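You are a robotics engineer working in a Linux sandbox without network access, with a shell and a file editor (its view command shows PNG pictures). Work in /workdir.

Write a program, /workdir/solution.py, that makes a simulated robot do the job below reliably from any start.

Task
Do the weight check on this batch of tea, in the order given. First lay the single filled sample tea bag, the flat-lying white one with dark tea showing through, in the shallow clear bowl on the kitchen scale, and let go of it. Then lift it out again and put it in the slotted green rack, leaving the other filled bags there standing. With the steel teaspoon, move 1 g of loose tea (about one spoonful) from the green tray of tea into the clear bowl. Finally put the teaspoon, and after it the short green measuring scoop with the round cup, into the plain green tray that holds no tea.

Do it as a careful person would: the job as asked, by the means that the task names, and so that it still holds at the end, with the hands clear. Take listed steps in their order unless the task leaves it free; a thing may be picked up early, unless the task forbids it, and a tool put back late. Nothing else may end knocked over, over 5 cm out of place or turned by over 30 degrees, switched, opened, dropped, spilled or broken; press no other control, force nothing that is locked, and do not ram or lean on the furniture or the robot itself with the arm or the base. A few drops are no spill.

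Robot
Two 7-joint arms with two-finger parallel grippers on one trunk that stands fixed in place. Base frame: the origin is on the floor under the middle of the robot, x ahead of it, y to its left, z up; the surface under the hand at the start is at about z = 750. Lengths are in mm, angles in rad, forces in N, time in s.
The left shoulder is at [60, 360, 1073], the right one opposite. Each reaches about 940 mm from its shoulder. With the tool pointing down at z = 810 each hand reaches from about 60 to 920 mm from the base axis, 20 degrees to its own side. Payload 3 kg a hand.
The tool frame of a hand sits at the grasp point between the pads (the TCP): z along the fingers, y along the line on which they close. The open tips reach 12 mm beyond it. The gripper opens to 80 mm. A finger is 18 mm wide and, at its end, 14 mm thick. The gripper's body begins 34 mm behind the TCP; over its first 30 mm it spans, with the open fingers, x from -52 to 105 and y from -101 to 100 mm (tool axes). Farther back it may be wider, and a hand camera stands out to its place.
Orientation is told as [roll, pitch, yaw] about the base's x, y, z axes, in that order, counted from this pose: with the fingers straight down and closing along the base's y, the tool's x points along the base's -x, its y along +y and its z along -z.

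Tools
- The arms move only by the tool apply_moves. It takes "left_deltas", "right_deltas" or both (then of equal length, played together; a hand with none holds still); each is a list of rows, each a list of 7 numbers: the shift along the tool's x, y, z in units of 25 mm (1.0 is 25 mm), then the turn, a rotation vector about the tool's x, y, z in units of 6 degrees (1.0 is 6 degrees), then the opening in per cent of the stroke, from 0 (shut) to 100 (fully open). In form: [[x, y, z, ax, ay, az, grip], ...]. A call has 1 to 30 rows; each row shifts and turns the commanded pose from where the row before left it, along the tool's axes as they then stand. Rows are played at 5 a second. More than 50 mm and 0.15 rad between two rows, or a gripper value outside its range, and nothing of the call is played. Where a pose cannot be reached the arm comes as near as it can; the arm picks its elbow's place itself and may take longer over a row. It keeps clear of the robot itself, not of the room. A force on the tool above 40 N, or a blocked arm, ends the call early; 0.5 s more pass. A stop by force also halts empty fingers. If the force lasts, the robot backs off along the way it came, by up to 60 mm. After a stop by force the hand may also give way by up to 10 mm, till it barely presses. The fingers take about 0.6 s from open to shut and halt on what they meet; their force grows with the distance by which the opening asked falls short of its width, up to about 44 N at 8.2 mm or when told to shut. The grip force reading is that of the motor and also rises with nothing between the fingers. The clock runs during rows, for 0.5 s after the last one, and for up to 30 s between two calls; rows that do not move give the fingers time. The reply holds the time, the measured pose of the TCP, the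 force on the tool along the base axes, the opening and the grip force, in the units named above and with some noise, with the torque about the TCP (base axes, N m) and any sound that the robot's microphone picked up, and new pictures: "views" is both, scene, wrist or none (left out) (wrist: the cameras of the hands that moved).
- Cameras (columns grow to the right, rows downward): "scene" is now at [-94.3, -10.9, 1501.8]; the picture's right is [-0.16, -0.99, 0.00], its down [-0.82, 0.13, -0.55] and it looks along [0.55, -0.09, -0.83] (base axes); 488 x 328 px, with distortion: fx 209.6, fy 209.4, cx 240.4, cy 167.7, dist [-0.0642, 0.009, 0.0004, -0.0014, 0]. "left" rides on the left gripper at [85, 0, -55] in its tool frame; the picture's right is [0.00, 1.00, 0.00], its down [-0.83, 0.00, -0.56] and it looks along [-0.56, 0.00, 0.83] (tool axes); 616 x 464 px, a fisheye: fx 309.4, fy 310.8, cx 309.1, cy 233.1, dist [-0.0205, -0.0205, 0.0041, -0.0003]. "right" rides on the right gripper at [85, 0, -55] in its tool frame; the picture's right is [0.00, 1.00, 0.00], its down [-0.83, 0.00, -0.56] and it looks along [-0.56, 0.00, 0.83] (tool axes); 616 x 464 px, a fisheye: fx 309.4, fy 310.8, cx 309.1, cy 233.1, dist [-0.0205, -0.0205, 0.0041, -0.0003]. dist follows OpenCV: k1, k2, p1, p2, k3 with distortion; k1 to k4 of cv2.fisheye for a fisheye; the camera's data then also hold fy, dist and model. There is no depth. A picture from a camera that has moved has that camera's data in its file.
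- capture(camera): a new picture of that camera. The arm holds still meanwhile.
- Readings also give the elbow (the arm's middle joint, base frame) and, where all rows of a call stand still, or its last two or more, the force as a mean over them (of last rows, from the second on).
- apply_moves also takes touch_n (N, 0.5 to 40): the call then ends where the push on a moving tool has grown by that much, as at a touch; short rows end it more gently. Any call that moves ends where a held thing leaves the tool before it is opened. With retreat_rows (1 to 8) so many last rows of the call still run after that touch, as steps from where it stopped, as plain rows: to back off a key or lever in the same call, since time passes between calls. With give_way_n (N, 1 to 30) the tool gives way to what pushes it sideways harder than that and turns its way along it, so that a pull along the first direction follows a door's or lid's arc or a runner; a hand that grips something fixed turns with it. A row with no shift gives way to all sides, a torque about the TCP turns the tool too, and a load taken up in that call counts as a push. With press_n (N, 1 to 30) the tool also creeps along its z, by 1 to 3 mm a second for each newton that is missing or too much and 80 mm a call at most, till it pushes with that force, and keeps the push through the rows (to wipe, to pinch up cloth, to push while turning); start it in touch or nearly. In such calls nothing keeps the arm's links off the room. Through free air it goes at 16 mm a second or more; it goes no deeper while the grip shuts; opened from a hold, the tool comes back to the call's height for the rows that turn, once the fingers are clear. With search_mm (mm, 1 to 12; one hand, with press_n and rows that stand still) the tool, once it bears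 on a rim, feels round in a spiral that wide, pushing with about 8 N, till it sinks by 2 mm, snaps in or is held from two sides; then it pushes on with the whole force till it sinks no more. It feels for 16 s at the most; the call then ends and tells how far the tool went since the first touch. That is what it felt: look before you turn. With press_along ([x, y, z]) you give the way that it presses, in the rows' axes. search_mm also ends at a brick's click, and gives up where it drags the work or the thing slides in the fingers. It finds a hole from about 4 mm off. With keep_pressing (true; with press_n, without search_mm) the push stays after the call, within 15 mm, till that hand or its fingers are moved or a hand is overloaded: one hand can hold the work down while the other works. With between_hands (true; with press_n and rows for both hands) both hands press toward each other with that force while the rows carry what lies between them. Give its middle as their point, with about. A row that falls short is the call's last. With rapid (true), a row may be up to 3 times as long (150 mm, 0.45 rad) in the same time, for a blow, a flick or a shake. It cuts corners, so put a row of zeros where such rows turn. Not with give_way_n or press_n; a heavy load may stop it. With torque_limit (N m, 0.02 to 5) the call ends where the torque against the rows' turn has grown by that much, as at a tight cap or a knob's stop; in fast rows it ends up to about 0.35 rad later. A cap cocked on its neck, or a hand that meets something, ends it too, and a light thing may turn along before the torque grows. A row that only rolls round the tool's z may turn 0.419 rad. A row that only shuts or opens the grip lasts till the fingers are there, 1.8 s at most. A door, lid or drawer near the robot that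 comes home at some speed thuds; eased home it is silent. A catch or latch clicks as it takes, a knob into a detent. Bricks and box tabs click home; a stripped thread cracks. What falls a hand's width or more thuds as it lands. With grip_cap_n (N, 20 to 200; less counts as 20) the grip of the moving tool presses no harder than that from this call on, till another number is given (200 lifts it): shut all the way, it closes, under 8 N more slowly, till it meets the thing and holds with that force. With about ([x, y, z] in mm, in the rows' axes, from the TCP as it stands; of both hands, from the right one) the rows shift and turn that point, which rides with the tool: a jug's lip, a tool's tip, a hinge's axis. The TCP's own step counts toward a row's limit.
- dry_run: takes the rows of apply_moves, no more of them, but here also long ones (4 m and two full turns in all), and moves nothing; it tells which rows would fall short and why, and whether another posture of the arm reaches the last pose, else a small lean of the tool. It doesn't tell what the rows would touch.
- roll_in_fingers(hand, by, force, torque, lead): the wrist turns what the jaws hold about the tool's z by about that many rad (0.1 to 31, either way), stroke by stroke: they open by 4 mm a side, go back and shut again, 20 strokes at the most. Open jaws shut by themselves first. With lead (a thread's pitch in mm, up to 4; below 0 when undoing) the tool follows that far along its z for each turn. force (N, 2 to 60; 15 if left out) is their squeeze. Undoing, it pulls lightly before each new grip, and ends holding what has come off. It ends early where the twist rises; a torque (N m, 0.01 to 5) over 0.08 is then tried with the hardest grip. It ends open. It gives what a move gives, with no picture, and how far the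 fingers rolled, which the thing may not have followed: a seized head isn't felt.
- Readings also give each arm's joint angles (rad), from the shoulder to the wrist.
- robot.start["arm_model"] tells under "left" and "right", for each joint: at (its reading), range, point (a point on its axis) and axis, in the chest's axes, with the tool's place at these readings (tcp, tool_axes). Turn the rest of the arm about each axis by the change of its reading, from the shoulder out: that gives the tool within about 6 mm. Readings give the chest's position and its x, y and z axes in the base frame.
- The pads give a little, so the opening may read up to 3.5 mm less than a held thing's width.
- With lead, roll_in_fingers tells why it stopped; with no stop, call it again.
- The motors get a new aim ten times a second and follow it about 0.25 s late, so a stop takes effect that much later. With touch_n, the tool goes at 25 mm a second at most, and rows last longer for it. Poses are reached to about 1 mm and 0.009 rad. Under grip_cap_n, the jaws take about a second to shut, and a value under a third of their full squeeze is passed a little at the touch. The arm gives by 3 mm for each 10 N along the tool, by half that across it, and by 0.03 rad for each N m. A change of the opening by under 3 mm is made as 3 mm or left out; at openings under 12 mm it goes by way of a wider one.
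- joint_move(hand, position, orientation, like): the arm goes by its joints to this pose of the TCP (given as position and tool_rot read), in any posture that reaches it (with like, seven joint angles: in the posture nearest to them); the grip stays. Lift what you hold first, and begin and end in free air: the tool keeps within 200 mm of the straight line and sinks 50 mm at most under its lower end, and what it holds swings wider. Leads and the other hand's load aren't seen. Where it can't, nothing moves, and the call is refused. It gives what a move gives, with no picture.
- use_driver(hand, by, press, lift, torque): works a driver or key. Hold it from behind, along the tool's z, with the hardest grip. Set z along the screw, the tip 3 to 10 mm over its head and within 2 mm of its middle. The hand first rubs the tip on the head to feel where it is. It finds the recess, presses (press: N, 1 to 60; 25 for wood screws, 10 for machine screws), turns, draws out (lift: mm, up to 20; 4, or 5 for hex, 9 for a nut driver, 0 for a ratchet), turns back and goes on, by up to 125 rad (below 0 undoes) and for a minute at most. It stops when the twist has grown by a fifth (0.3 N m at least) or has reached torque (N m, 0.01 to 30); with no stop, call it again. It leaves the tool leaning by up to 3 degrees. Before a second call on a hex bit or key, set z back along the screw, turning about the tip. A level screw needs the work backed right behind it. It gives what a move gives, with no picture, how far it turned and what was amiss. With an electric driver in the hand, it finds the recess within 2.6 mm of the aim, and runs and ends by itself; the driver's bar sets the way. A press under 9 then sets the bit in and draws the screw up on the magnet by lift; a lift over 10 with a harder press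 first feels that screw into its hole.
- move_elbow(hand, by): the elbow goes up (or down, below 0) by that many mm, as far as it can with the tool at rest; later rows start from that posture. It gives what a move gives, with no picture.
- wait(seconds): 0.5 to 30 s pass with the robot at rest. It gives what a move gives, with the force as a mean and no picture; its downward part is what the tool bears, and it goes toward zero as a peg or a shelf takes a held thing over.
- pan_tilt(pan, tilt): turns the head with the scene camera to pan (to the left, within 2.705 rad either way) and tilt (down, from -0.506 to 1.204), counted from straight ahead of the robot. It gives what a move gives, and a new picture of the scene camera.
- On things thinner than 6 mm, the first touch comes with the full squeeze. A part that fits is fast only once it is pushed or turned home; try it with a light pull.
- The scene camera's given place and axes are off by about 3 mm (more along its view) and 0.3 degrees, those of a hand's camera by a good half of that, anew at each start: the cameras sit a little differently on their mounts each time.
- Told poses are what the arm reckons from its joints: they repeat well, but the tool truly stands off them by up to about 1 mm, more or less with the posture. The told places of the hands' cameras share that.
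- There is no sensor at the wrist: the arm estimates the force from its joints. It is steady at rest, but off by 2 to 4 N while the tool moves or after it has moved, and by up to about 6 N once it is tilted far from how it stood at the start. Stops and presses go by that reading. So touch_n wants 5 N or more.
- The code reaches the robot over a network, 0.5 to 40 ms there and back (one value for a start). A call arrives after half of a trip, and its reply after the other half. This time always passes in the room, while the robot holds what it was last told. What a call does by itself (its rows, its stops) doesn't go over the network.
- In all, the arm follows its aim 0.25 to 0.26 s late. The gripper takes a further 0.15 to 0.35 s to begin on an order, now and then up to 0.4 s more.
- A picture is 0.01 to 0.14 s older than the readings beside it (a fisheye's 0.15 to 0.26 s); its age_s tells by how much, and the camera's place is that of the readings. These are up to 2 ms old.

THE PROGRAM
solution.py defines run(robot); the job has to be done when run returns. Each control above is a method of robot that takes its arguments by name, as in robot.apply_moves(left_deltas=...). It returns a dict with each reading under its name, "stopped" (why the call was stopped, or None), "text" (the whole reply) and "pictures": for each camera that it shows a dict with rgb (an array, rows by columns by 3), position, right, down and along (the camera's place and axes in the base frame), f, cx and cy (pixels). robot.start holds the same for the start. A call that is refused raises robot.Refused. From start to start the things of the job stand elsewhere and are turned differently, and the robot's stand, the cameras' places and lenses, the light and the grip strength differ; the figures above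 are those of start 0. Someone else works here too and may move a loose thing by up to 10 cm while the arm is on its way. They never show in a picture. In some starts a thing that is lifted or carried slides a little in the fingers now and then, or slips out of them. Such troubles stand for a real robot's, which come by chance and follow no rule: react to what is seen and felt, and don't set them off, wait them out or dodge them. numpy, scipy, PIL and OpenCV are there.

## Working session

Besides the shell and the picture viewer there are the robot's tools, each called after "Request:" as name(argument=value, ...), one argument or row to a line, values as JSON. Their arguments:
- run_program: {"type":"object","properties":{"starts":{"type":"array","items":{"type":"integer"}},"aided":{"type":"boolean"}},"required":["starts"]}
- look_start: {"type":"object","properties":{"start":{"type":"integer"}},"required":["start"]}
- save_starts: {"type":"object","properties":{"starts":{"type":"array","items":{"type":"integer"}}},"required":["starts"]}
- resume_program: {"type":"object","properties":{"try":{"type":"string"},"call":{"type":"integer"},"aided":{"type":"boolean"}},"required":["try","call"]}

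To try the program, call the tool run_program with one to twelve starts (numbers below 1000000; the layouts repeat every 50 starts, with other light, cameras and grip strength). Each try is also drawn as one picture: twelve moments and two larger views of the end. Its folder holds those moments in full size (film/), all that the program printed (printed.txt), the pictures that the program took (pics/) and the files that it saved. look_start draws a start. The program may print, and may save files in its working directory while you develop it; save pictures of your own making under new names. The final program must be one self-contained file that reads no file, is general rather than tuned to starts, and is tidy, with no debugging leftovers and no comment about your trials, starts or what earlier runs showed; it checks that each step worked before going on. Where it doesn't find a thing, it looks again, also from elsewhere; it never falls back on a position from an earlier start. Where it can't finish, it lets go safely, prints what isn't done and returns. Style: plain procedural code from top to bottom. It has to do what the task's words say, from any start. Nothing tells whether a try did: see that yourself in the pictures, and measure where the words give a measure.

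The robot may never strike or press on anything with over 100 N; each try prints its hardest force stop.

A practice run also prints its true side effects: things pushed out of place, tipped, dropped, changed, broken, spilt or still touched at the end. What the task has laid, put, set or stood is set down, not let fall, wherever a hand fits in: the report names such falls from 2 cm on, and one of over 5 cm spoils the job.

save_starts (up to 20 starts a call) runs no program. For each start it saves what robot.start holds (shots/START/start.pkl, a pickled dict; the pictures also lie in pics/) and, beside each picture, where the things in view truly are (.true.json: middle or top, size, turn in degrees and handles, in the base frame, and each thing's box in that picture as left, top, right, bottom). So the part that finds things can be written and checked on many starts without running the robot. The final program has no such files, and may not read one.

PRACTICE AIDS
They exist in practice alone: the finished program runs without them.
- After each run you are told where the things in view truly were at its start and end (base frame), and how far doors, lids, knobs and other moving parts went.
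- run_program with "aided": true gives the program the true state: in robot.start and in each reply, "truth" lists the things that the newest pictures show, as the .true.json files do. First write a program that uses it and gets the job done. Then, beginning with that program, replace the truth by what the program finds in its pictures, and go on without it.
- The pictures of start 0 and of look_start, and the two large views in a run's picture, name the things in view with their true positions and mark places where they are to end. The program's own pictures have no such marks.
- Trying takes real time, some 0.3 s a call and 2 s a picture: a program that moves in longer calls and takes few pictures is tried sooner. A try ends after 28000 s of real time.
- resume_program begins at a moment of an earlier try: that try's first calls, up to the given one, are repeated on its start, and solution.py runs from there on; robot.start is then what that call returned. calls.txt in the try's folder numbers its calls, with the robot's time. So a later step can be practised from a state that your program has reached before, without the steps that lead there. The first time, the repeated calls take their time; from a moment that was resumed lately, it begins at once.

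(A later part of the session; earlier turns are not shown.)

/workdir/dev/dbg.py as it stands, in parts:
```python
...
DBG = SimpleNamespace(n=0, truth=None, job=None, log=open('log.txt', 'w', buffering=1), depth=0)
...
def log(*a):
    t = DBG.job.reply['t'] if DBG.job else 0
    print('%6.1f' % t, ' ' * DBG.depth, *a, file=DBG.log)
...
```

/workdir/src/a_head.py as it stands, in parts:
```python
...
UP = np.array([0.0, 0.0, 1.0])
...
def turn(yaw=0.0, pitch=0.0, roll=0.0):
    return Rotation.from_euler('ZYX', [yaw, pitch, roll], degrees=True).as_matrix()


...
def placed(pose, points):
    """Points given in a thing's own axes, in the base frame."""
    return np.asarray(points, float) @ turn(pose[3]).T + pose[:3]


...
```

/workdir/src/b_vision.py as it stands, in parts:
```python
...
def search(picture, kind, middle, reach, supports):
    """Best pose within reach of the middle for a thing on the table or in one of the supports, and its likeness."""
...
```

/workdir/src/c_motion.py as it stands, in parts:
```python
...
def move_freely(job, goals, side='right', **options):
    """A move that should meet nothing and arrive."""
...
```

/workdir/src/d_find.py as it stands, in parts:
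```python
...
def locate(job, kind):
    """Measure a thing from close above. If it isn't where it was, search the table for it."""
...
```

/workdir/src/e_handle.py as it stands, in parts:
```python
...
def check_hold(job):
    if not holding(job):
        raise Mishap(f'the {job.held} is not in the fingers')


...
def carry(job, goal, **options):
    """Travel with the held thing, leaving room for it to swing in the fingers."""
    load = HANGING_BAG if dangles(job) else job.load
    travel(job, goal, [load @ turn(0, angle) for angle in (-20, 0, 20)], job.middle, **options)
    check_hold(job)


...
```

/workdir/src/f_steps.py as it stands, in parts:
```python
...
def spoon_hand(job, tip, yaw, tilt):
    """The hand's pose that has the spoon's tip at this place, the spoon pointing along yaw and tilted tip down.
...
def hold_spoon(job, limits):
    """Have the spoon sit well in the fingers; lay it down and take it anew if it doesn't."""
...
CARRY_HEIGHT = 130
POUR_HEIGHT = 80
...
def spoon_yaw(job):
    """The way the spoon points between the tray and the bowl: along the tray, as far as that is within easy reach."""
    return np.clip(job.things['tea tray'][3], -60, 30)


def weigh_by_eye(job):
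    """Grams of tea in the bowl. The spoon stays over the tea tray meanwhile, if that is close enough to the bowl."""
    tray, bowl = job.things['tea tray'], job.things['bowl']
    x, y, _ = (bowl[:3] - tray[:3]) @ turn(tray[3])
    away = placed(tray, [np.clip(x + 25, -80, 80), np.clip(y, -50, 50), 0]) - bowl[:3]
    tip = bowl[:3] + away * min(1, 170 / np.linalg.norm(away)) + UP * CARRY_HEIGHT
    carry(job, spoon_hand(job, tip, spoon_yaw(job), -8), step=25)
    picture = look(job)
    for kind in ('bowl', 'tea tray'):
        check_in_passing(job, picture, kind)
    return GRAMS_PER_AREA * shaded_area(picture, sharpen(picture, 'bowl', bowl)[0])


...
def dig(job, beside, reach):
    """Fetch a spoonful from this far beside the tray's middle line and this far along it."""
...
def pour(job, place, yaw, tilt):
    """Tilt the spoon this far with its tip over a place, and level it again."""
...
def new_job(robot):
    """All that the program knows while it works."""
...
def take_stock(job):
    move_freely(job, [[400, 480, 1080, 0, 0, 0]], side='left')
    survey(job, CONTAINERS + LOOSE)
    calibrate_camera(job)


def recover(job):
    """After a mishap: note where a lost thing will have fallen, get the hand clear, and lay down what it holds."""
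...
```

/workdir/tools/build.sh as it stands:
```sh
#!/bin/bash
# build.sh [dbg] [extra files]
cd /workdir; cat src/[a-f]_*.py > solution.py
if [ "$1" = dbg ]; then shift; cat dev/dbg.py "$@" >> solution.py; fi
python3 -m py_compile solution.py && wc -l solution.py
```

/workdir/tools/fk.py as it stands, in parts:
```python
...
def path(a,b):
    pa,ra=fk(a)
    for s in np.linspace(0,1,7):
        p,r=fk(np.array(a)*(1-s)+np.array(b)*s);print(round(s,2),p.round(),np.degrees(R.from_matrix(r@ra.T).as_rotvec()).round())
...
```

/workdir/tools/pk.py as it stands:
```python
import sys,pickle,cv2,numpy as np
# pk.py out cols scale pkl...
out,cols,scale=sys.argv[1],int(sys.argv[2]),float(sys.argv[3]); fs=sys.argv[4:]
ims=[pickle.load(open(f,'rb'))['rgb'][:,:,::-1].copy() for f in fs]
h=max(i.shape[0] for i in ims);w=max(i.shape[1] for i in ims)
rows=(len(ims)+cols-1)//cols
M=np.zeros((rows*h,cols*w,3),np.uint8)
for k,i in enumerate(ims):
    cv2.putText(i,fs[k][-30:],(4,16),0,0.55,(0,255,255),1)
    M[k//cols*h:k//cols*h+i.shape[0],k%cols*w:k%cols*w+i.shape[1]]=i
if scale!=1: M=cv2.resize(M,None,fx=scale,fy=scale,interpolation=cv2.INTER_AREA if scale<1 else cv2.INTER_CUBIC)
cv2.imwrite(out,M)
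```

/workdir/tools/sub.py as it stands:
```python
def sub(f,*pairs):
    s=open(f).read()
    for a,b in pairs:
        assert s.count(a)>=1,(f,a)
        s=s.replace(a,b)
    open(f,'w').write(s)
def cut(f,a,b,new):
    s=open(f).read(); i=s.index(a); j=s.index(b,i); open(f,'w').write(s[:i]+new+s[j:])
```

```bash
cd /workdir; for s in 27 77; do echo == $s; grep -v "spot\|choose_grip\|approach" runs/073_start$s/log.txt | cut -c1-210 | awk '$1>0' | head -75; done
```

```text
== 27
  74.7   survey (tea tray plain tray rack basket bowl bag spoon scoop) -> None {'plain tray': [741.0, 38.0, 750.0, 3.0], 'rack': [585.0, 266.0, 750.0, -0.0], 'basket': [697.0, -458.0, 750.0, -2.0], 'bowl': [677
  98.4   calibrate_camera -> None shift [-0.1 -0.5 -0.9] bowl err [-1.2  1.3]
  98.4  persist take_stock -> True 
 123.6   pick_up bag .. -> None hand [507.4  62.2 826.9  28.4 -10.1   0.1] open 1.9 f 21 elbow [ 231. -208. 1306.]
 123.6   choose_drop bowl [(0, 0)] .. (-10) (0) -> [ 650.1 -297.4  806.   -15.   -10.     0. ] 
 135.9   set_down [ 650.1 -297.4  806.   -15.   -10.     0. ] -> None hand [ 650.4 -296.5  850.3  -15.   -10.     0.2] open 31.8 f 0 elbow [ 261. -311. 1326.]
 141.0  persist lay_bag_in_bowl -> True 
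 168.8   pick_up bag .. -> None hand [ 665.5 -306.3  861.5   40.9    0.4    0. ] open 1.9 f 22 elbow [ 276. -341. 1317.]
 168.8   choose_drop rack [(0, -45), (0, -57), (0, -20)] (0) (-10 -14 -18) (0 5 10) -> [581.5 229.8 798.1   0.2 -10.    0. ] 
 183.9   set_down [581.5 229.8 798.1   0.2 -10.    0. ] -> None hand [581.  229.3 843.    0.2 -10.   -0.1] open 31.8 f 0 elbow [ 259. -123. 1178.]
 188.8  persist put_bag_in_rack -> True 
 205.9   roll_of_spoon -> -6 tilt 0
 215.8    move [array([490.9, -59. , 756. , 137.2,   0. ,   0. ])] -> stopped in row 7 (right hand): the force on the tool passed its limit  hand [490.6 -59.1 762.5 137.5  -0.1   0. ] F [0.8, 0.6, 3.0] open 19.
 220.8   pick_up spoon .. -> None hand [503.9 -59.1 823.4 137.5  -0.1   0. ] open 4.5 f 42 elbow [ 255. -297. 1328.]
 231.2    set_down [526.3 -90.2 764.5   0.   -0.1   0. ] -> None hand [526.4 -90.9 808.8  -0.2   0.   -0.1] open 18.6 f 0 elbow [ 237. -250. 1325.]
 231.2   park_spoon -> None 
 238.5   roll_of_spoon -> 0 tilt 0
 248.5    move [array([498.6, -89. , 758. , 179. ,  20. ,   0. ])] -> stopped in row 7 (right hand): the force on the tool changed by as muc hand [497.8 -89.2 764.6 179.2  20.3   0. ] F [1.0, 0.1, 0.8] open 25.
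 253.3   pick_up spoon .. -> None hand [498.1 -88.9 825.5 179.2  20.3   0. ] open 6.1 f 41 elbow [ 225. -276. 1342.]
 254.8   measure_spoon -> [ 0.7  1.8 -2.8] p38 truetilt 1 mytilt 2.0 open 6.1
 259.2   weigh_by_eye -> 0.0 clumps 0.0 p39
 268.8   dig 0 81 -> None 
 275.8   pour [ 661.1 -316.7  750. ] -60.00 24.0 -> None 
 278.4   weigh_by_eye -> 0.0 clumps 0.0 p40
 286.0   pour [ 687.1 -301.7  750. ] -60.00 36.00 -> None 
 288.5   weigh_by_eye -> 0.0 clumps 0.0 p41
 297.9   pour [ 852.3 -239.8  750. ] -75.05 68 -> None 
 301.8   measure_spoon -> [-3.4  7.5  9. ] p42 truetilt 8 mytilt 5.6 open 5.3
 314.4   dig -30 77 -> None 
 321.3   pour [ 661.1 -316.7  750. ] -60.00 24.0 -> None 
 324.0   weigh_by_eye -> 0.09591811 clumps 1.1 p43
 331.7   pour [ 687.1 -301.7  750. ] -60.00 35.42 -> None 
 334.2   weigh_by_eye -> 0.0975929 clumps 1.2 p44
 342.1   pour [ 667.4 -295.7  750. ] -60.00 40.84 -> None 
 344.8   weigh_by_eye -> 0.17967524 clumps 2.1 p45
 353.1   pour [ 661.1 -316.7  750. ] -60.00 45.76 -> None 
 355.8   weigh_by_eye -> 0.17680784 clumps 2.1 p46
 364.5   pour [ 687.1 -301.7  750. ] -60.00 50.70 -> None 
 367.0   weigh_by_eye -> 0.17807125 clumps 2.1 p47
 375.9   pour [ 667.4 -295.7  750. ] -60.00 55.63 -> None 
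 378.6   weigh_by_eye -> 0.17929816 clumps 2.1 p48
 388.7   pour [ 661.1 -316.7  750. ] -60.00 60.56 -> None 
 392.1   weigh_by_eye -> 0.17600286 clumps 2.1 p49
 401.3   pour [ 687.1 -301.7  750. ] -60.00 62 -> None 
 403.8   weigh_by_eye -> 0.44310722 clumps 5.3 p50
 414.4   pour [ 852.3 -239.8  750. ] -75.05 68 -> None 
 418.3   measure_spoon -> [-9.1 18.  -7.2] p51 truetilt 7 mytilt 10.8 open 5.1
 422.1     move [array([507.4, -88.1, 766.7, 180. ,  35.4,   0. ])] -> stopped in row 6 (right hand): the force on the tool changed by as muc hand [507.5 -87.9 769.6 180.   35.4   0.1] F [1.0, 0.0, 1.0] open 5.
 424.9    set_down [507.4 -88.1 766.7 180.   35.4   0. ] -> None hand [506.7 -88.6 814.1 180.   35.3   0.1] open 18.1 f 0 elbow [ 209. -220. 1328.]
 424.9   park_spoon -> None 
 437.6   roll_of_spoon -> 0 tilt 0
 447.9    move [array([500.4, -86.8, 758. , 179.3,  20. ,   0. ])] -> stopped in row 8 (right hand): the force on the tool changed by as muc hand [501.4 -87.  764.6 179.7  20.    0. ] F [0.4, -0.7, 0.7] open 26
 453.4   pick_up spoon .. -> None hand [500.9 -86.3 825.8 179.7  20.    0. ] open 5.9 f 42 elbow [ 206. -245. 1341.]
 454.9   measure_spoon -> [-0.1  1.3 -1.3] p55 truetilt 0 mytilt 1.3 open 5.9
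 466.4   dig 30 77 -> None 
 473.1   pour [ 661.1 -316.7  750. ] -60.00 21.341356 -> None 
 475.9   weigh_by_eye -> 0.44686055 clumps 5.3 p56
 483.0   pour [ 687.1 -301.7  750. ] -60.00 30.66 -> None 
 485.5   weigh_by_eye -> 0.44223735 clumps 5.3 p57
 493.1   pour [ 667.4 -295.7  750. ] -60.00 34.01 -> None 
 496.0   weigh_by_eye -> 0.43675616 clumps 5.2 p58
 503.7   pour [ 661.1 -316.7  750. ] -60.00 37.39 -> None 
 506.4   weigh_by_eye -> 0.44436282 clumps 5.3 p59
 514.2   pour [ 687.1 -301.7  750. ] -60.00 40.72 -> None 
 516.7   weigh_by_eye -> 0.5256005 clumps 6.3 p60
 524.9   pour [ 667.4 -295.7  750. ] -60.00 43.72 -> None 
 527.6   weigh_by_eye -> 0.53589123 clumps 6.4 p61
 536.1   pour [ 661.1 -316.7  750. ] -60.00 46.72 -> None 
 538.8   weigh_by_eye -> 0.52530575 clumps 6.3 p62
 547.3   pour [ 687.1 -301.7  750. ] -60.00 49.72 -> None 
 549.8   weigh_by_eye -> 0.52237356 clumps 6.2 p63
 559.2   pour [ 852.3 -239.8  750. ] -75.05 68 -> None 
 562.9   measure_spoon -> [-11.4  19.3  -5.4] p64 truetilt 13 mytilt 18.1 open 5.0
 567.0     move [array([509.9, -89. , 766.7, 180. ,  35. ,   0. ])] -> stopped in row 6 (right hand): the force on the tool changed by as muc hand [510.  -88.6 769.9 179.9  34.9  -0.3] F [0.5, -0.8, 0.4] open 5
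 569.6    set_down [509.9 -89.  766.7 180.   35.    0. ] -> None hand [510.1 -89.3 814.4 180.   34.9  -0.3] open 17.9 f 0 elbow [ 123.  -94. 1252.]
== 77
  72.9   survey (tea tray plain tray rack basket bowl bag spoon scoop) -> None {'plain tray': [740.0, 35.0, 750.0, 3.0], 'rack': [585.0, 264.0, 750.0, -0.0], 'basket': [697.0, -461.0, 750.0, -2.0], 'bowl': [677
  96.7   calibrate_camera -> None shift [ 2.1  1.  -1.2] bowl err [-0.4  0.9]
  96.7  persist take_stock -> True 
 123.7   pick_up bag .. -> None hand [508.5  61.4 826.1  28.3 -10.1   0.2] open 4.3 f 2 elbow [ 229. -205. 1306.]
 123.7   choose_drop bowl [(0, 0)] .. (-10) (0) -> [ 656.1 -291.1  806.   -30.   -10.     0. ] 
 140.0   set_down [ 656.1 -291.1  806.   -30.   -10.     0. ] -> None hand [ 656.2 -290.8  850.6  -29.6  -10.4    0.1] open 32.4 f 0 elbow [ 260. -287. 1320.]
 145.5  persist lay_bag_in_bowl -> True 
 176.2   pick_up bag .. -> None hand [ 676.1 -301.4  861.8   39.9    0.     0. ] open 2.0 f 9 elbow [ 281. -333. 1312.]
 176.2   choose_drop rack [(0, -45), (0, -57), (0, -20)] (0) (-10 -14 -18) (0 5 10) -> [583.1 230.5 798.1   0.2 -10.    0. ] 
 190.9   set_down [583.1 230.5 798.1   0.2 -10.    0. ] -> None hand [582.3 230.9 843.4   0.4  -9.9   0.3] open 32.0 f 0 elbow [ 254. -119. 1176.]
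 195.4  persist put_bag_in_rack -> True 
 212.4   roll_of_spoon -> -6 tilt 0
 222.4    move [array([492.2, -59.2, 756. , 137.2,  10. ,   0. ])] -> stopped in row 7 (right hand): the force on the tool changed by as muc hand [492.8 -59.3 764.1 137.2  10.    0.2] F [0.8, 0.2, 1.1] open 20.
 227.3   pick_up spoon .. -> None hand [506.  -59.6 825.3 137.2  10.    0.3] open 5.1 f 22 elbow [ 237. -268. 1332.]
 237.4    set_down [527.9 -89.5 765.7   0.   10.    0.2] -> None hand [526.9 -89.8 810.1   0.1  10.2   0.3] open 17.9 f 0 elbow [ 247. -249. 1316.]
 237.4   park_spoon -> None 
 245.2   roll_of_spoon -> 6 tilt 5
 255.1    move [array([502.2, -88.2, 758. , 179.3,  20. ,   0. ])] -> stopped in row 7 (right hand): the force on the tool changed by as muc hand [501.6 -87.8 765.  178.7  20.3  -0.3] F [1.6, -0.3, 1.5] open 26
 259.8   pick_up spoon .. -> None hand [501.7 -87.9 825.4 178.7  19.8  -0.3] open 5.9 f 22 elbow [ 226. -275. 1341.]
 261.3   measure_spoon -> [0.5 0.1 1.9] p38 truetilt 2 mytilt 0.1 open 5.9
 266.5   weigh_by_eye -> 0.0 clumps 0.0 p39
 275.9   dig 0 81 -> None 
 282.9   pour [ 662.1 -316.5  750. ] -60.00 24.0 -> None 
 285.6   weigh_by_eye -> 0.07815969 clumps 0.9 p40
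 293.2   pour [ 688.1 -301.5  750. ] -60.00 35.53 -> None 
 295.6   weigh_by_eye -> 0.34750885 clumps 4.1 p41
 303.5   pour [ 668.5 -295.5  750. ] -60.00 39.45 -> None 
 306.2   weigh_by_eye -> 0.41419396 clumps 4.9 p42
 314.3   pour [ 662.1 -316.5  750. ] -60.00 42.96 -> None 
 316.9   weigh_by_eye -> 0.41283807 clumps 4.9 p43
 325.1   pour [ 688.1 -301.5  750. ] -60.00 46.48 -> None 
 327.5   weigh_by_eye -> 0.4126368 clumps 4.9 p44
 336.3   pour [ 668.5 -295.5  750. ] -60.00 50.01 -> None 
 339.0   weigh_by_eye -> 0.41018975 clumps 4.9 p45
 347.7   pour [ 662.1 -316.5  750. ] -60.00 53.55 -> None 
 350.3   weigh_by_eye -> 0.40838757 clumps 4.9 p46
 359.4   pour [ 688.1 -301.5  750. ] -60.00 57.10 -> None 
 361.9   weigh_by_eye -> 0.40862218 clumps 4.9 p47
 371.2   pour [ 668.5 -295.5  750. ] -60.00 60.64 -> None 
 373.8   weigh_by_eye -> 0.4217006 clumps 5.0 p48
 383.1   pour [ 662.1 -316.5  750. ] -60.00 62 -> None 
 385.8   weigh_by_eye -> 0.4087044 clumps 4.9 p49
 395.1   pour [ 853.8 -240.4  750. ] -75.04 68 -> None 
 400.3   measure_spoon -> [-7.3 28.9  1.1] p50 truetilt 26 mytilt 28.9 open 5.5
 404.2     move [array([508.9, -89.6, 767.1, 180. ,  34.8,  -0.4])] -> stopped in row 6 (right hand): the force on the tool changed by as muc hand [509.1 -90.  769.8 180.3  34.8  -0.4] F [1.2, 0.6, 0.8] open 5.
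 407.1    set_down [508.9 -89.6 767.1 180.   34.8  -0.4] -> None hand [509.  -89.9 814.2 180.3  34.8  -0.4] open 18.3 f 0 elbow [ 216. -229. 1329.]
 407.1   park_spoon -> None 
 419.7   roll_of_spoon -> 0 tilt 0
 429.9    move [array([503. , -88.9, 758. , 180. ,  20. ,   0. ])] -> stopped in row 9 (right hand): the force on the tool changed by as muc hand [502.8 -88.8 765.  180.3  20.    0. ] F [1.5, 0.0, 0.9] open 26.
 435.0   pick_up spoon .. -> None hand [503.4 -89.5 825.7 179.8  19.9   0.1] open 6.2 f 22 elbow [ 211. -251. 1341.]
 436.5   measure_spoon -> [-0.4  0.6 -0.1] p54 truetilt 1 mytilt 0.6 open 6.2
 449.2   dig -30 77 -> None 
 455.9   pour [ 662.1 -316.5  750. ] -60.00 21.547773 -> None 
 458.6   weigh_by_eye -> 0.40441918 clumps 4.8 p55
 465.8   pour [ 688.1 -301.5  750. ] -60.00 31.12 -> None 
 468.3   weigh_by_eye -> 0.49220738 clumps 5.9 p56
 475.9   pour [ 668.5 -295.5  750. ] -60.00 34.17 -> None 
 478.6   weigh_by_eye -> 0.6116675 clumps 7.3 p57
 486.4   pour [ 662.1 -316.5  750. ] -60.00 37.17 -> None 
 489.1   weigh_by_eye -> 0.83517754 clumps 9.9 p58
 496.8   pour [ 688.1 -301.5  750. ] -60.00 40.17 -> None 
 499.3   weigh_by_eye -> 0.82964665 clumps 9.9 p59
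 507.5   pour [ 668.5 -295.5  750. ] -60.00 43.17 -> None 
 510.2   weigh_by_eye -> 0.8365276 clumps 10.0 p60
 518.8   pour [ 662.1 -316.5  750. ] -60.00 46.17 -> None 
 521.4   weigh_by_eye -> 0.8291147 clumps 9.9 p61
 530.0   pour [ 688.1 -301.5  750. ] -60.00 49.17 -> None 
 532.5   weigh_by_eye -> 0.844789 clumps 10.1 p62
 541.2   pour [ 668.5 -295.5  750. ] -60.00 52.17 -> None 
 543.9   weigh_by_eye -> 1.2677048 clumps 15.1 p63
 553.1   pour [ 853.8 -240.4  750. ] -75.04 68 -> None 
 553.1  persist dose_tea -> True 
 558.4   measure_spoon -> [-2.   8.7 -5. ] p64 truetilt 7 mytilt 8.2 open 5.9
 558.4   choose_drop plain tray .. (180) .. (0) -> [761.8  12.1 786.1 182.8  14.7   0. ] 
 571.7   set_down [761.8  12.1 786.1 182.8  14.7   0. ] -> None hand [761.   12.2 830.9 182.8  14.6   0. ] open 17.6 f 0 elbow [ 333. -218. 1183.]
```

```bash
cd /workdir; grep -v "choose_grip\|approach\|pour" runs/073_start27/log.txt | cut -c1-170 | awk '$1>570' | head -40; grep "spot.*tea tray" runs/073_start*/log.txt | cut -c1-200; ls runs/073_start27/p0{10,11,39,40,43,50}*; python3 tools/pk.py view/a.png 3 1 runs/073_start27/p0{12,13,39,40,43,50}*.pkl
```

```text
 578.3   spot pic spoon [515.4 -89.7 750.   -0.1] 130 -> ([515.6 -87.6 750.   -0.5] 0.30) p65 err [-0.4  0.4 -0.5] tilt 0
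 583.6   roll_of_spoon -> 0 tilt 0
 588.8     spot pic spoon [515.6 -87.6 750.   -0.5] 120 -> ([515.5 -87.1 750.   -0.4] 0.20) p67 err [-0.5  0.9 -0.4] tilt 0
 593.8    move [array([500.6, -87.2, 758. , 179.6,  20. ,   0. ])] -> stopped in row 7 (right hand): the force on the tool changed by as muc hand [500.1 -86.9 764.7 179.3
 598.7   pick_up spoon .. -> None hand [500.6 -87.2 826.  179.3  19.8   0. ] open 5.8 f 42 elbow [ 210. -250. 1342.]
 600.2   measure_spoon -> [0.  1.  0.5] p68 truetilt 1 mytilt 0.8 open 5.8
 611.7   dig 0 83 -> None 
 621.2   weigh_by_eye -> 0.6326487 clumps 7.5 p69
 630.8   weigh_by_eye -> 0.6398032 clumps 7.6 p70
 640.9   weigh_by_eye -> 0.6352024 clumps 7.6 p71
 651.4   weigh_by_eye -> 0.63637716 clumps 7.6 p72
 661.6   weigh_by_eye -> 0.6356564 clumps 7.6 p73
 673.8   weigh_by_eye -> 0.64618987 clumps 7.7 p74
 686.5   weigh_by_eye -> 0.6302088 clumps 7.5 p75
 697.3   weigh_by_eye -> 0.6250162 clumps 7.4 p76
 708.8   weigh_by_eye -> 0.64316326 clumps 7.7 p77
 722.0   weigh_by_eye -> 0.64350593 clumps 7.7 p78
 733.4   weigh_by_eye -> 0.83782476 clumps 10.0 p79
 745.6   weigh_by_eye -> 0.94438946 clumps 11.2 p80
 755.2  persist dose_tea -> True 
 758.9   measure_spoon -> [-3.8  9.2  2.8] p81 truetilt 8 mytilt 8.5 open 5.4
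 758.9   choose_drop plain tray .. (180) .. (0) -> [763.9  11.3 789.9 182.7  13.2   0. ] 
 772.6   set_down [763.9  11.3 789.9 182.7  13.2   0. ] -> None hand [763.5  11.4 834.6 182.7  13.1   0.1] open 18.4 f 0 elbow [ 335. -220. 1179.]
 780.8   spot pic spoon [771.8  12.2 753.    2.6] 130 -> ([769.3  12.4 753.    1.8] 0.25) p83 err [-0.7  1.4 -1.2] tilt 5
 780.8  persist stow_spoon -> True 
 783.7   spot pic plain tray [740.3  38.6 750.    2.7] 130 -> ([739.8  39.3 750.    3.1] 0.16) p84 err [-1.2  3.3  0.1] tilt 0
 789.0   spot pic scoop [ 462.4 -311.7  750.     4.7] 130 -> ([ 460.7 -311.   750.     5.3] 0.25) p85 err [-2.6  1.   0.3] tilt 0
 793.1     spot pic scoop [ 460.7 -311.   750.     5.3] 120 -> ([ 458.6 -311.3  750.     4.9] 0.24) p86 err [-4.8  0.8 -0.1] tilt 0
 803.2   pick_up scoop .. -> None hand [ 512.9 -311.2  836.7    5.3   -0.1   -0.4] open 49.8 f 20 elbow [ 197. -301. 1364.]
 803.2   choose_drop plain tray [(-86, 0), (-76, 0), (-66, 0)] .. [  0  -5   5 -10  10] (0) -> [663.9  35.2 781.   57.1   0.    0. ] 
 813.6    move [array([663.9,  35.2, 781. ,  57.1,   0. ,   0. ])] -> stopped in row 6 (right hand): the force on the tool changed by as muc hand [663.7  36.  782.6  57. 
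 816.5   set_down [663.9  35.2 781.   57.1   0.    0. ] -> None hand [663.1  35.7 826.7  57.1   0.3  -0.2] open 58.9 f 0 elbow [ 284. -173. 1220.]
 820.2   spot pic scoop [663.7  35.8 753.   57. ] 130 -> ([660.7  40.9 753.    0. ] 0.34) p88 err [ -2.3   1.5 -47. ] tilt 0
 820.2  persist stow_scoop -> True 
 821.9    unwind -> None joints [0.71, 1.02, -0.32, 0.99, 0.37, 1.33, 0.39] hand [697.6  35.6 875.    0.1  10.    0.2]
 821.9   recover -> None hand [697.6  35.6 875.    0.1  10.    0.2] open 79.8 f 0 elbow [ 313. -178. 1171.]
 825.0  persist withdraw -> True 
runs/073_start27/log.txt: 198.6   spot pic tea tray [ 878.6 -216.4  750.   -90.1] 130 -> ([ 877.3 -219.8  750.   -90.1] 0.31) p31 err [ -2.7  -0.8 179.9] tilt 0
runs/073_start77/log.txt: 205.2   spot pic tea tray [ 882.6 -215.7  750.   -90.1] 130 -> ([ 878.8 -220.4  750.   -90. ] 0.29) p31 err [ -1.2  -1.4 180. ] tilt 0
runs/073_start27/p010_survey.pkl
runs/073_start27/p011_survey.pkl
runs/073_start27/p039_weigh_by_eye.pkl
runs/073_start27/p040_weigh_by_eye.pkl
runs/073_start27/p043_weigh_by_eye.pkl
runs/073_start27/p050_weigh_by_eye.pkl
```

View /workdir/view/a.png

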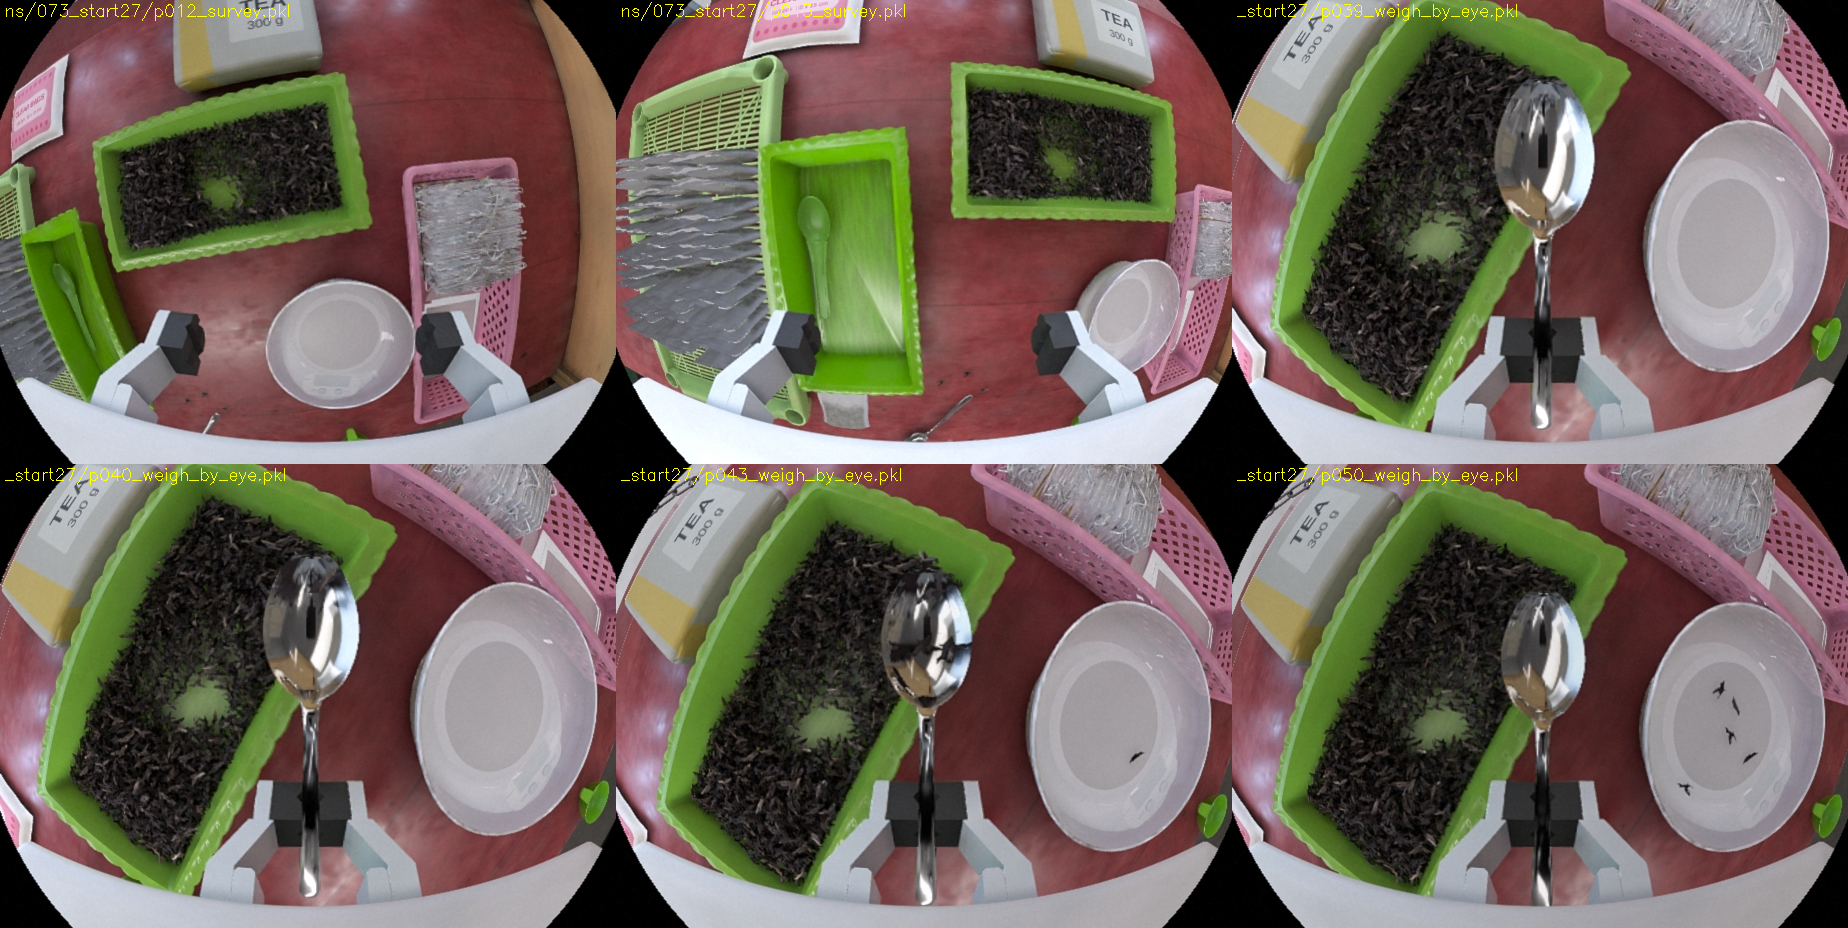

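```bash
cd /workdir; cat > tools/dose.py <<'EOF'
import glob,re,sys
for pat in sys.argv[1:]:
  for f in sorted(glob.glob('runs/%s_*/log.txt'%pat)):
    out='';tilt=None;last=0
    for l in open(f):
        m=re.search(r' dig (\S+) (\S+) ->',l)
        if m: out+=' | d%s,%s'%m.groups()
        m=re.search(r' pour .* (\S+) ->',l)
        if m: tilt=float(m.group(1))
        m=re.search(r'clumps (\S+)',l)
        if m and tilt is not None:
            c=float(m.group(1))
            out+=' %d:%+.0f'%(tilt,c-last) if abs(c-last)>.5 else ' .'
            last=c
    if out: print(f.split('/')[1][:3],f.split('/')[1][9:],'=%.1f'%last,out)
EOF
python3 tools/dose.py 038 039 044 045 052 069 | cut -c1-200
```

```text
038 101 =9.6  | d0,81 . . 42:+6 . . 51:+2 54:+2 . . .
038 106 =10.2  | d0,81 24:+1 35:+1 40:+1 . . 54:+7 . . .
038 107 =11.7  | d0,81 24:+1 . . 47:+2 51:+1 55:+8
038 108 =11.6  | d0,81 24:+2 35:+4 . . . 47:+1 . 53:+1 . . 62:+3
038 109 =11.0  | d0,81 24:+1 . 41:+1 46:+2 50:+1 . 56:+2 . 62:+1 | d-30,71 21:+1 30:+2
038 110 =9.6  | d0,81 24:+3 . . . 47:+1 51:+1 . 58:+4 . 62:+1
038 111 =12.0  | d0,81 . 36:+1 41:+2 45:+1 . . 58:+1 61:+5 62:+2
038 112 =10.7  | d0,81 . 36:+1 41:+1 46:+1 . 56:+2 . 62:+2 | d-30,71 21:+1 30:-1 33:+1 36:+1 39:+1 42:-1 45:+1
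038 113 =13.0  | d0,81 24:+2 . . . . 54:+11
038 114 =10.6  | d0,81 . 36:+1 . 47:+3 51:+1 . . . | d-30,77 21:+2 . . . . 42:+1 45:+1 48:+2
038 115 =11.0  | d0,81 . . . 48:+2 . 57:+1 61:+4 . | d-30,71 . 30:+1 33:+1 . . . . 48:+2
038 116 =11.4  | d0,81 24:+1 35:+2 39:+3 . . 48:+3 . 54:+1 57:+1
039 112 =10.4  | d0,81 24:+1 35:+1 . . 49:-1 . 60:+1 . | d-30,77 22:+1 33:+1 . . . . . . . . . | d30,77 . 31:+3 . . . 43:+2 . .
039 117 =11.2  | d0,81 24:+2 34:+1 39:+3 . 45:+1 48:+4
039 119 =11.0  | d0,81 24:+2 . 39:+1 44:+1 . 51:+1 55:+1 . . . | d-30,71 . 30:+1 . . . . . . . 54:+3
039 150 =15.6  | d0,81 24:+4 34:+1 37:+4 40:+2 . . 49:+6
039 151 =10.0  | d0,81 24:+3 34:+1 . 42:+1 46:+1 . . 55:+1 58:+3 . .
039 152 =14.0  | d0,81 . 36:+2 41:+2 45:+5 48:+5
039 153 =11.3  | d0,81 24:+2 35:+1 . 44:+1 . 51:+5 | d-30,71 . 30:+2
039 154 =10.9  | d0,81 . 36:+1 41:+1 46:+1 50:+4 . . 59:+3
039 155 =10.8  | d0,81 24:+7 . 36:+1 39:+2 . . 48:+1
039 156 =9.7  | d0,81 . 36:+3 . . . . 58:+3 61:+4 .
039 157 =11.0  | d0,81 . 36:+1 41:+6 . . . 53:+4
044 200 =10.1  | d0,81 24:+1 35:+2 39:+1 . 46:+1 49:+1 . . 58:+3
044 201 =10.1  | d0,81 . . 42:+6 45:+1 . . . 57:+1 . 62:+2 | d-30,71 21:+1
044 202 =10.8  | d0,81 24:+3 . . 43:+2 . . . . 60:+6
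044 203 =11.2  | d0,81 24:+3 34:+1 . . . . 54:+7
044 204 =13.1  | d0,81 . 36:+3 . . 49:+2 52:+2 55:+2 58:+1 61:+4
044 205 =10.4  | d0,81 24:+1 . 40:+2 44:+1 . 52:+4 55:+2
044 206 =10.0  | d0,81 24:+1 35:+2 . . 49:+1 54:+1 . 61:+1 . | d-30,77 . 30:+1 . . . . . . . . 57:+1 60:+2 .
044 207 =9.5  | d0,81 . 36:+3 40:+1 . . 52:+4 55:+2 . . .
044 208 =10.3  | d0,81 24:+2 35:+3 . . . . . . 60:+4 . | d-30,71 . . 33:+1
044 209 =11.5  | d0,81 24:+1 35:+3 . 43:+2 . 50:+2 . . . 62:+1 | d-30,71 21:+1 30:+2
044 210 =13.6  | d0,81 24:+1 35:+1 40:+2 44:+2 47:+2 . 53:+6
044 211 =10.7  | d0,81 24:+3 | d-30,77 . 32:+1 . 40:+3 . 46:+3
045 212 =11.0  | d0,81 . 36:+2 . 46:+2 50:+2 . . 60:+4 62:+1 | d-30,71 . 30:+1
045 213 =11.0  | d0,81 24:+2 . . 44:+1 . 53:+3 56:+1 59:+1 62:+3
045 214 =10.6  | d0,81 24:+2 35:+2 . 43:+1 47:+1 . . . . 62:+3 | d-30,71 21:+1 30:+1 . . . . . . . . . . . | d30,71 21:+1
045 215 =11.2  | d0,81 24:+1 35:+1 . 45:+1 . . . 62:+3 | d-30,77 21:+1 . 33:+4
045 216 =11.2  | d0,81 24:+2 34:+1 . . 48:+2 51:+1 54:+2 . . 62:+1 | d-30,71 . . . 36:+2
045 217 =10.9  | d0,81 . 36:+3 40:+1 44:+1 48:+1 . . . . 62:+2 | d-30,71 . . . 36:+1 . . 45:+3
045 218 =12.2  | d0,81 24:+2 . 40:+2 . . . 56:+3 . 62:+1 | d-30,71 21:+1 30:+3
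045 219 =10.9  | d0,81 . 36:+5 . . . 49:+3 . 55:+3
045 257 =10.6  | d0,81 . . 42:+2 . . 56:+4 . 62:+2 | d-30,71 . . 33:+1 . . . . . 51:+1
045 262 =10.7  | d0,81 24:+3 . 39:+5 . . 48:+1 51:+1 54:+1
052 250 =10.9  | d0,81 . 36:+3 . . . . 57:+3 . . | d-30,71 21:+4 30:+1
052 251 =10.4  | d0,81 24:+2 34:+7 . . 43:+1
052 252 =10.5  | d0,81 . . . 48:+1 53:+6 . . . | d-30,71 . . . . . 42:-1 45:+1 . . 54:+1 57:+1 60:+1
052 253 =11.9  | d0,81 24:+2 35:+2 . . . . 55:+5 . . . | d-30,71 21:+1 30:+2
052 254 =11.4  | d0,81 . . | d-30,77 . 36:+1 . . 52:+3 56:+4 . . | d30,71 21:+2 . . . . . . 48:+1
052 255 =10.7  | d0,81 24:+3 . . . . 53:+6 56:+2
052 256 =12.2  | d0,81 . . 42:+9 | d-30,71 21:+1 . | d30,71 . . . . 39:+2
052 268 =10.4  | d0,81 24:+1 . 41:+1 . 51:+2 . . 62:+1 | d-30,77 21:+1 . 33:+2 . . 42:+1 45:+1
052 312 =11.8  | d0,81 . 36:+3 . 45:+7 . . . 57:+2
052 318 =8.8  | d0,81 24:+2 . 40:+2 . 48:+1 51:+2 54:+1 .
069 303 =11.1  | d0,81 . 36:+3 40:+1 . 48:+1 . | d-30,77 21:+1 . . 37:+1 40:+1 . . 49:+1 . 55:+2
069 304 =11.4  | d0,81 24:+1 35:+1 40:+5 . 46:+1 . 52:+1 . 58:+3
069 307 =12.4  | d0,81 24:+1 35:+1 40:+2 . 47:+1 50:+5 . . . . | d-30,71 21:+2
069 311 =10.8  | d0,81 24:+1 35:+1 40:+1 . 49:+4 . 55:+2 . . . | d-30,71 . 30:+1 33:+1 .
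069 315 =11.7  | d0,81 24:+1 . . . . 56:+6 . 62:+2 | d-30,71 21:+2
069 316 =12.1  | d0,81 24:+1 35:+5 38:+2 . 44:+1 . 50:+3
069 368 =11.4  | d0,81 24:+4 . . . 45:+6 . | d-30,71 . 30:+1
069 418 =10.7  | d0,81 . 36:+2 . . . . . | d-30,77 23:+1 33:+1 . . . 49:+2 53:+1 56:+1 . 62:+3
```

```bash
cd /workdir; cat > /tmp/e.py <<'EOF'
import sys; sys.path.insert(0,'tools')
from sub import sub, cut
sub('src/f_steps.py',
("""    away = placed(tray, [np.clip(x + 25, -80, 80), np.clip(y, -50, 50), 0]) - bowl[:3]
    tip = bowl[:3] + away * min(1, 170 / np.linalg.norm(away)) + UP * CARRY_HEIGHT
""","""    away = placed(tray, [np.clip(x, -100, 65), np.clip(y, -48, 48), 0]) - bowl[:3]
    tip = bowl[:3] + away * min(1, 170 / np.linalg.norm(away)) + turn(spoon_yaw(job)) @ [25, 0, CARRY_HEIGHT]
"""))
EOF
python3 /tmp/e.py
cat > dev/t8.py <<'EOF'

def dip(job, place, yaw, tilt, mode):
    def at(height, tip_tilt):
        return spoon_hand(job, place + UP * height, yaw, tip_tilt)
    carry(job, at(CARRY_HEIGHT, -8), step=25)
    low = max(14, tilt - 13.9)
    if mode == 'B':
        move_freely(job, [at(POUR_HEIGHT + 10, 14), at(POUR_HEIGHT, low), at(POUR_HEIGHT, tilt), at(POUR_HEIGHT, low), at(POUR_HEIGHT + 10, 14), at(CARRY_HEIGHT, -8)], step=20, twist=7)
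    else:
        move_freely(job, [at(POUR_HEIGHT + 10, 14), at(POUR_HEIGHT, low)], step=20, twist=7)
        move_freely(job, [at(POUR_HEIGHT, tilt), at(POUR_HEIGHT, low)], step=60, twist=14.5, rapid=True)
        move_freely(job, [at(POUR_HEIGHT + 10, 14), at(CARRY_HEIGHT, -8)], step=20)
    check_hold(job)
    log('pour', mode, tilt, '->')

def run(robot):
    job = new_job(robot); DBG.job = job
    take_stock(job)
    for kind in ('plain tray', 'bowl', 'tea tray'):
        locate(job, kind)
    k = int(abs(robot.start['right_position'][0]) * 10) % 2
    for n, beside in enumerate((0, 30, -30)):
        try:
            hold_spoon(job, (3, 5, 13.5))
            weigh_by_eye(job)
            dig(job, beside, 85)
            mode = 'BC'[(n + k) % 2]; print(mode)
            snug = job.reply['right_opening']
            for tilt, sp in zip([30, 38, 42, 45, 48, 51, 54, 57, 60, 63, 66], itertools.cycle([(-5, -26, 0), (-5, 24, 0), (-30, 0, 0), (10, 0, 0)])):
                dip(job, placed([*job.things['bowl'][:3], 0], sp), 0, tilt, mode)
                weigh_by_eye(job)
                if abs(job.reply['right_opening'] - snug) > 0.7: break
            pour(job, placed([*job.things['bowl'][:3], 0], sp), 0, 62); weigh_by_eye(job)
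        except Mishap as m:
            print(m); recover(job)
    recover(job)
EOF
tools/build.sh dbg dev/t8.py
```

```text
1385 solution.py
```

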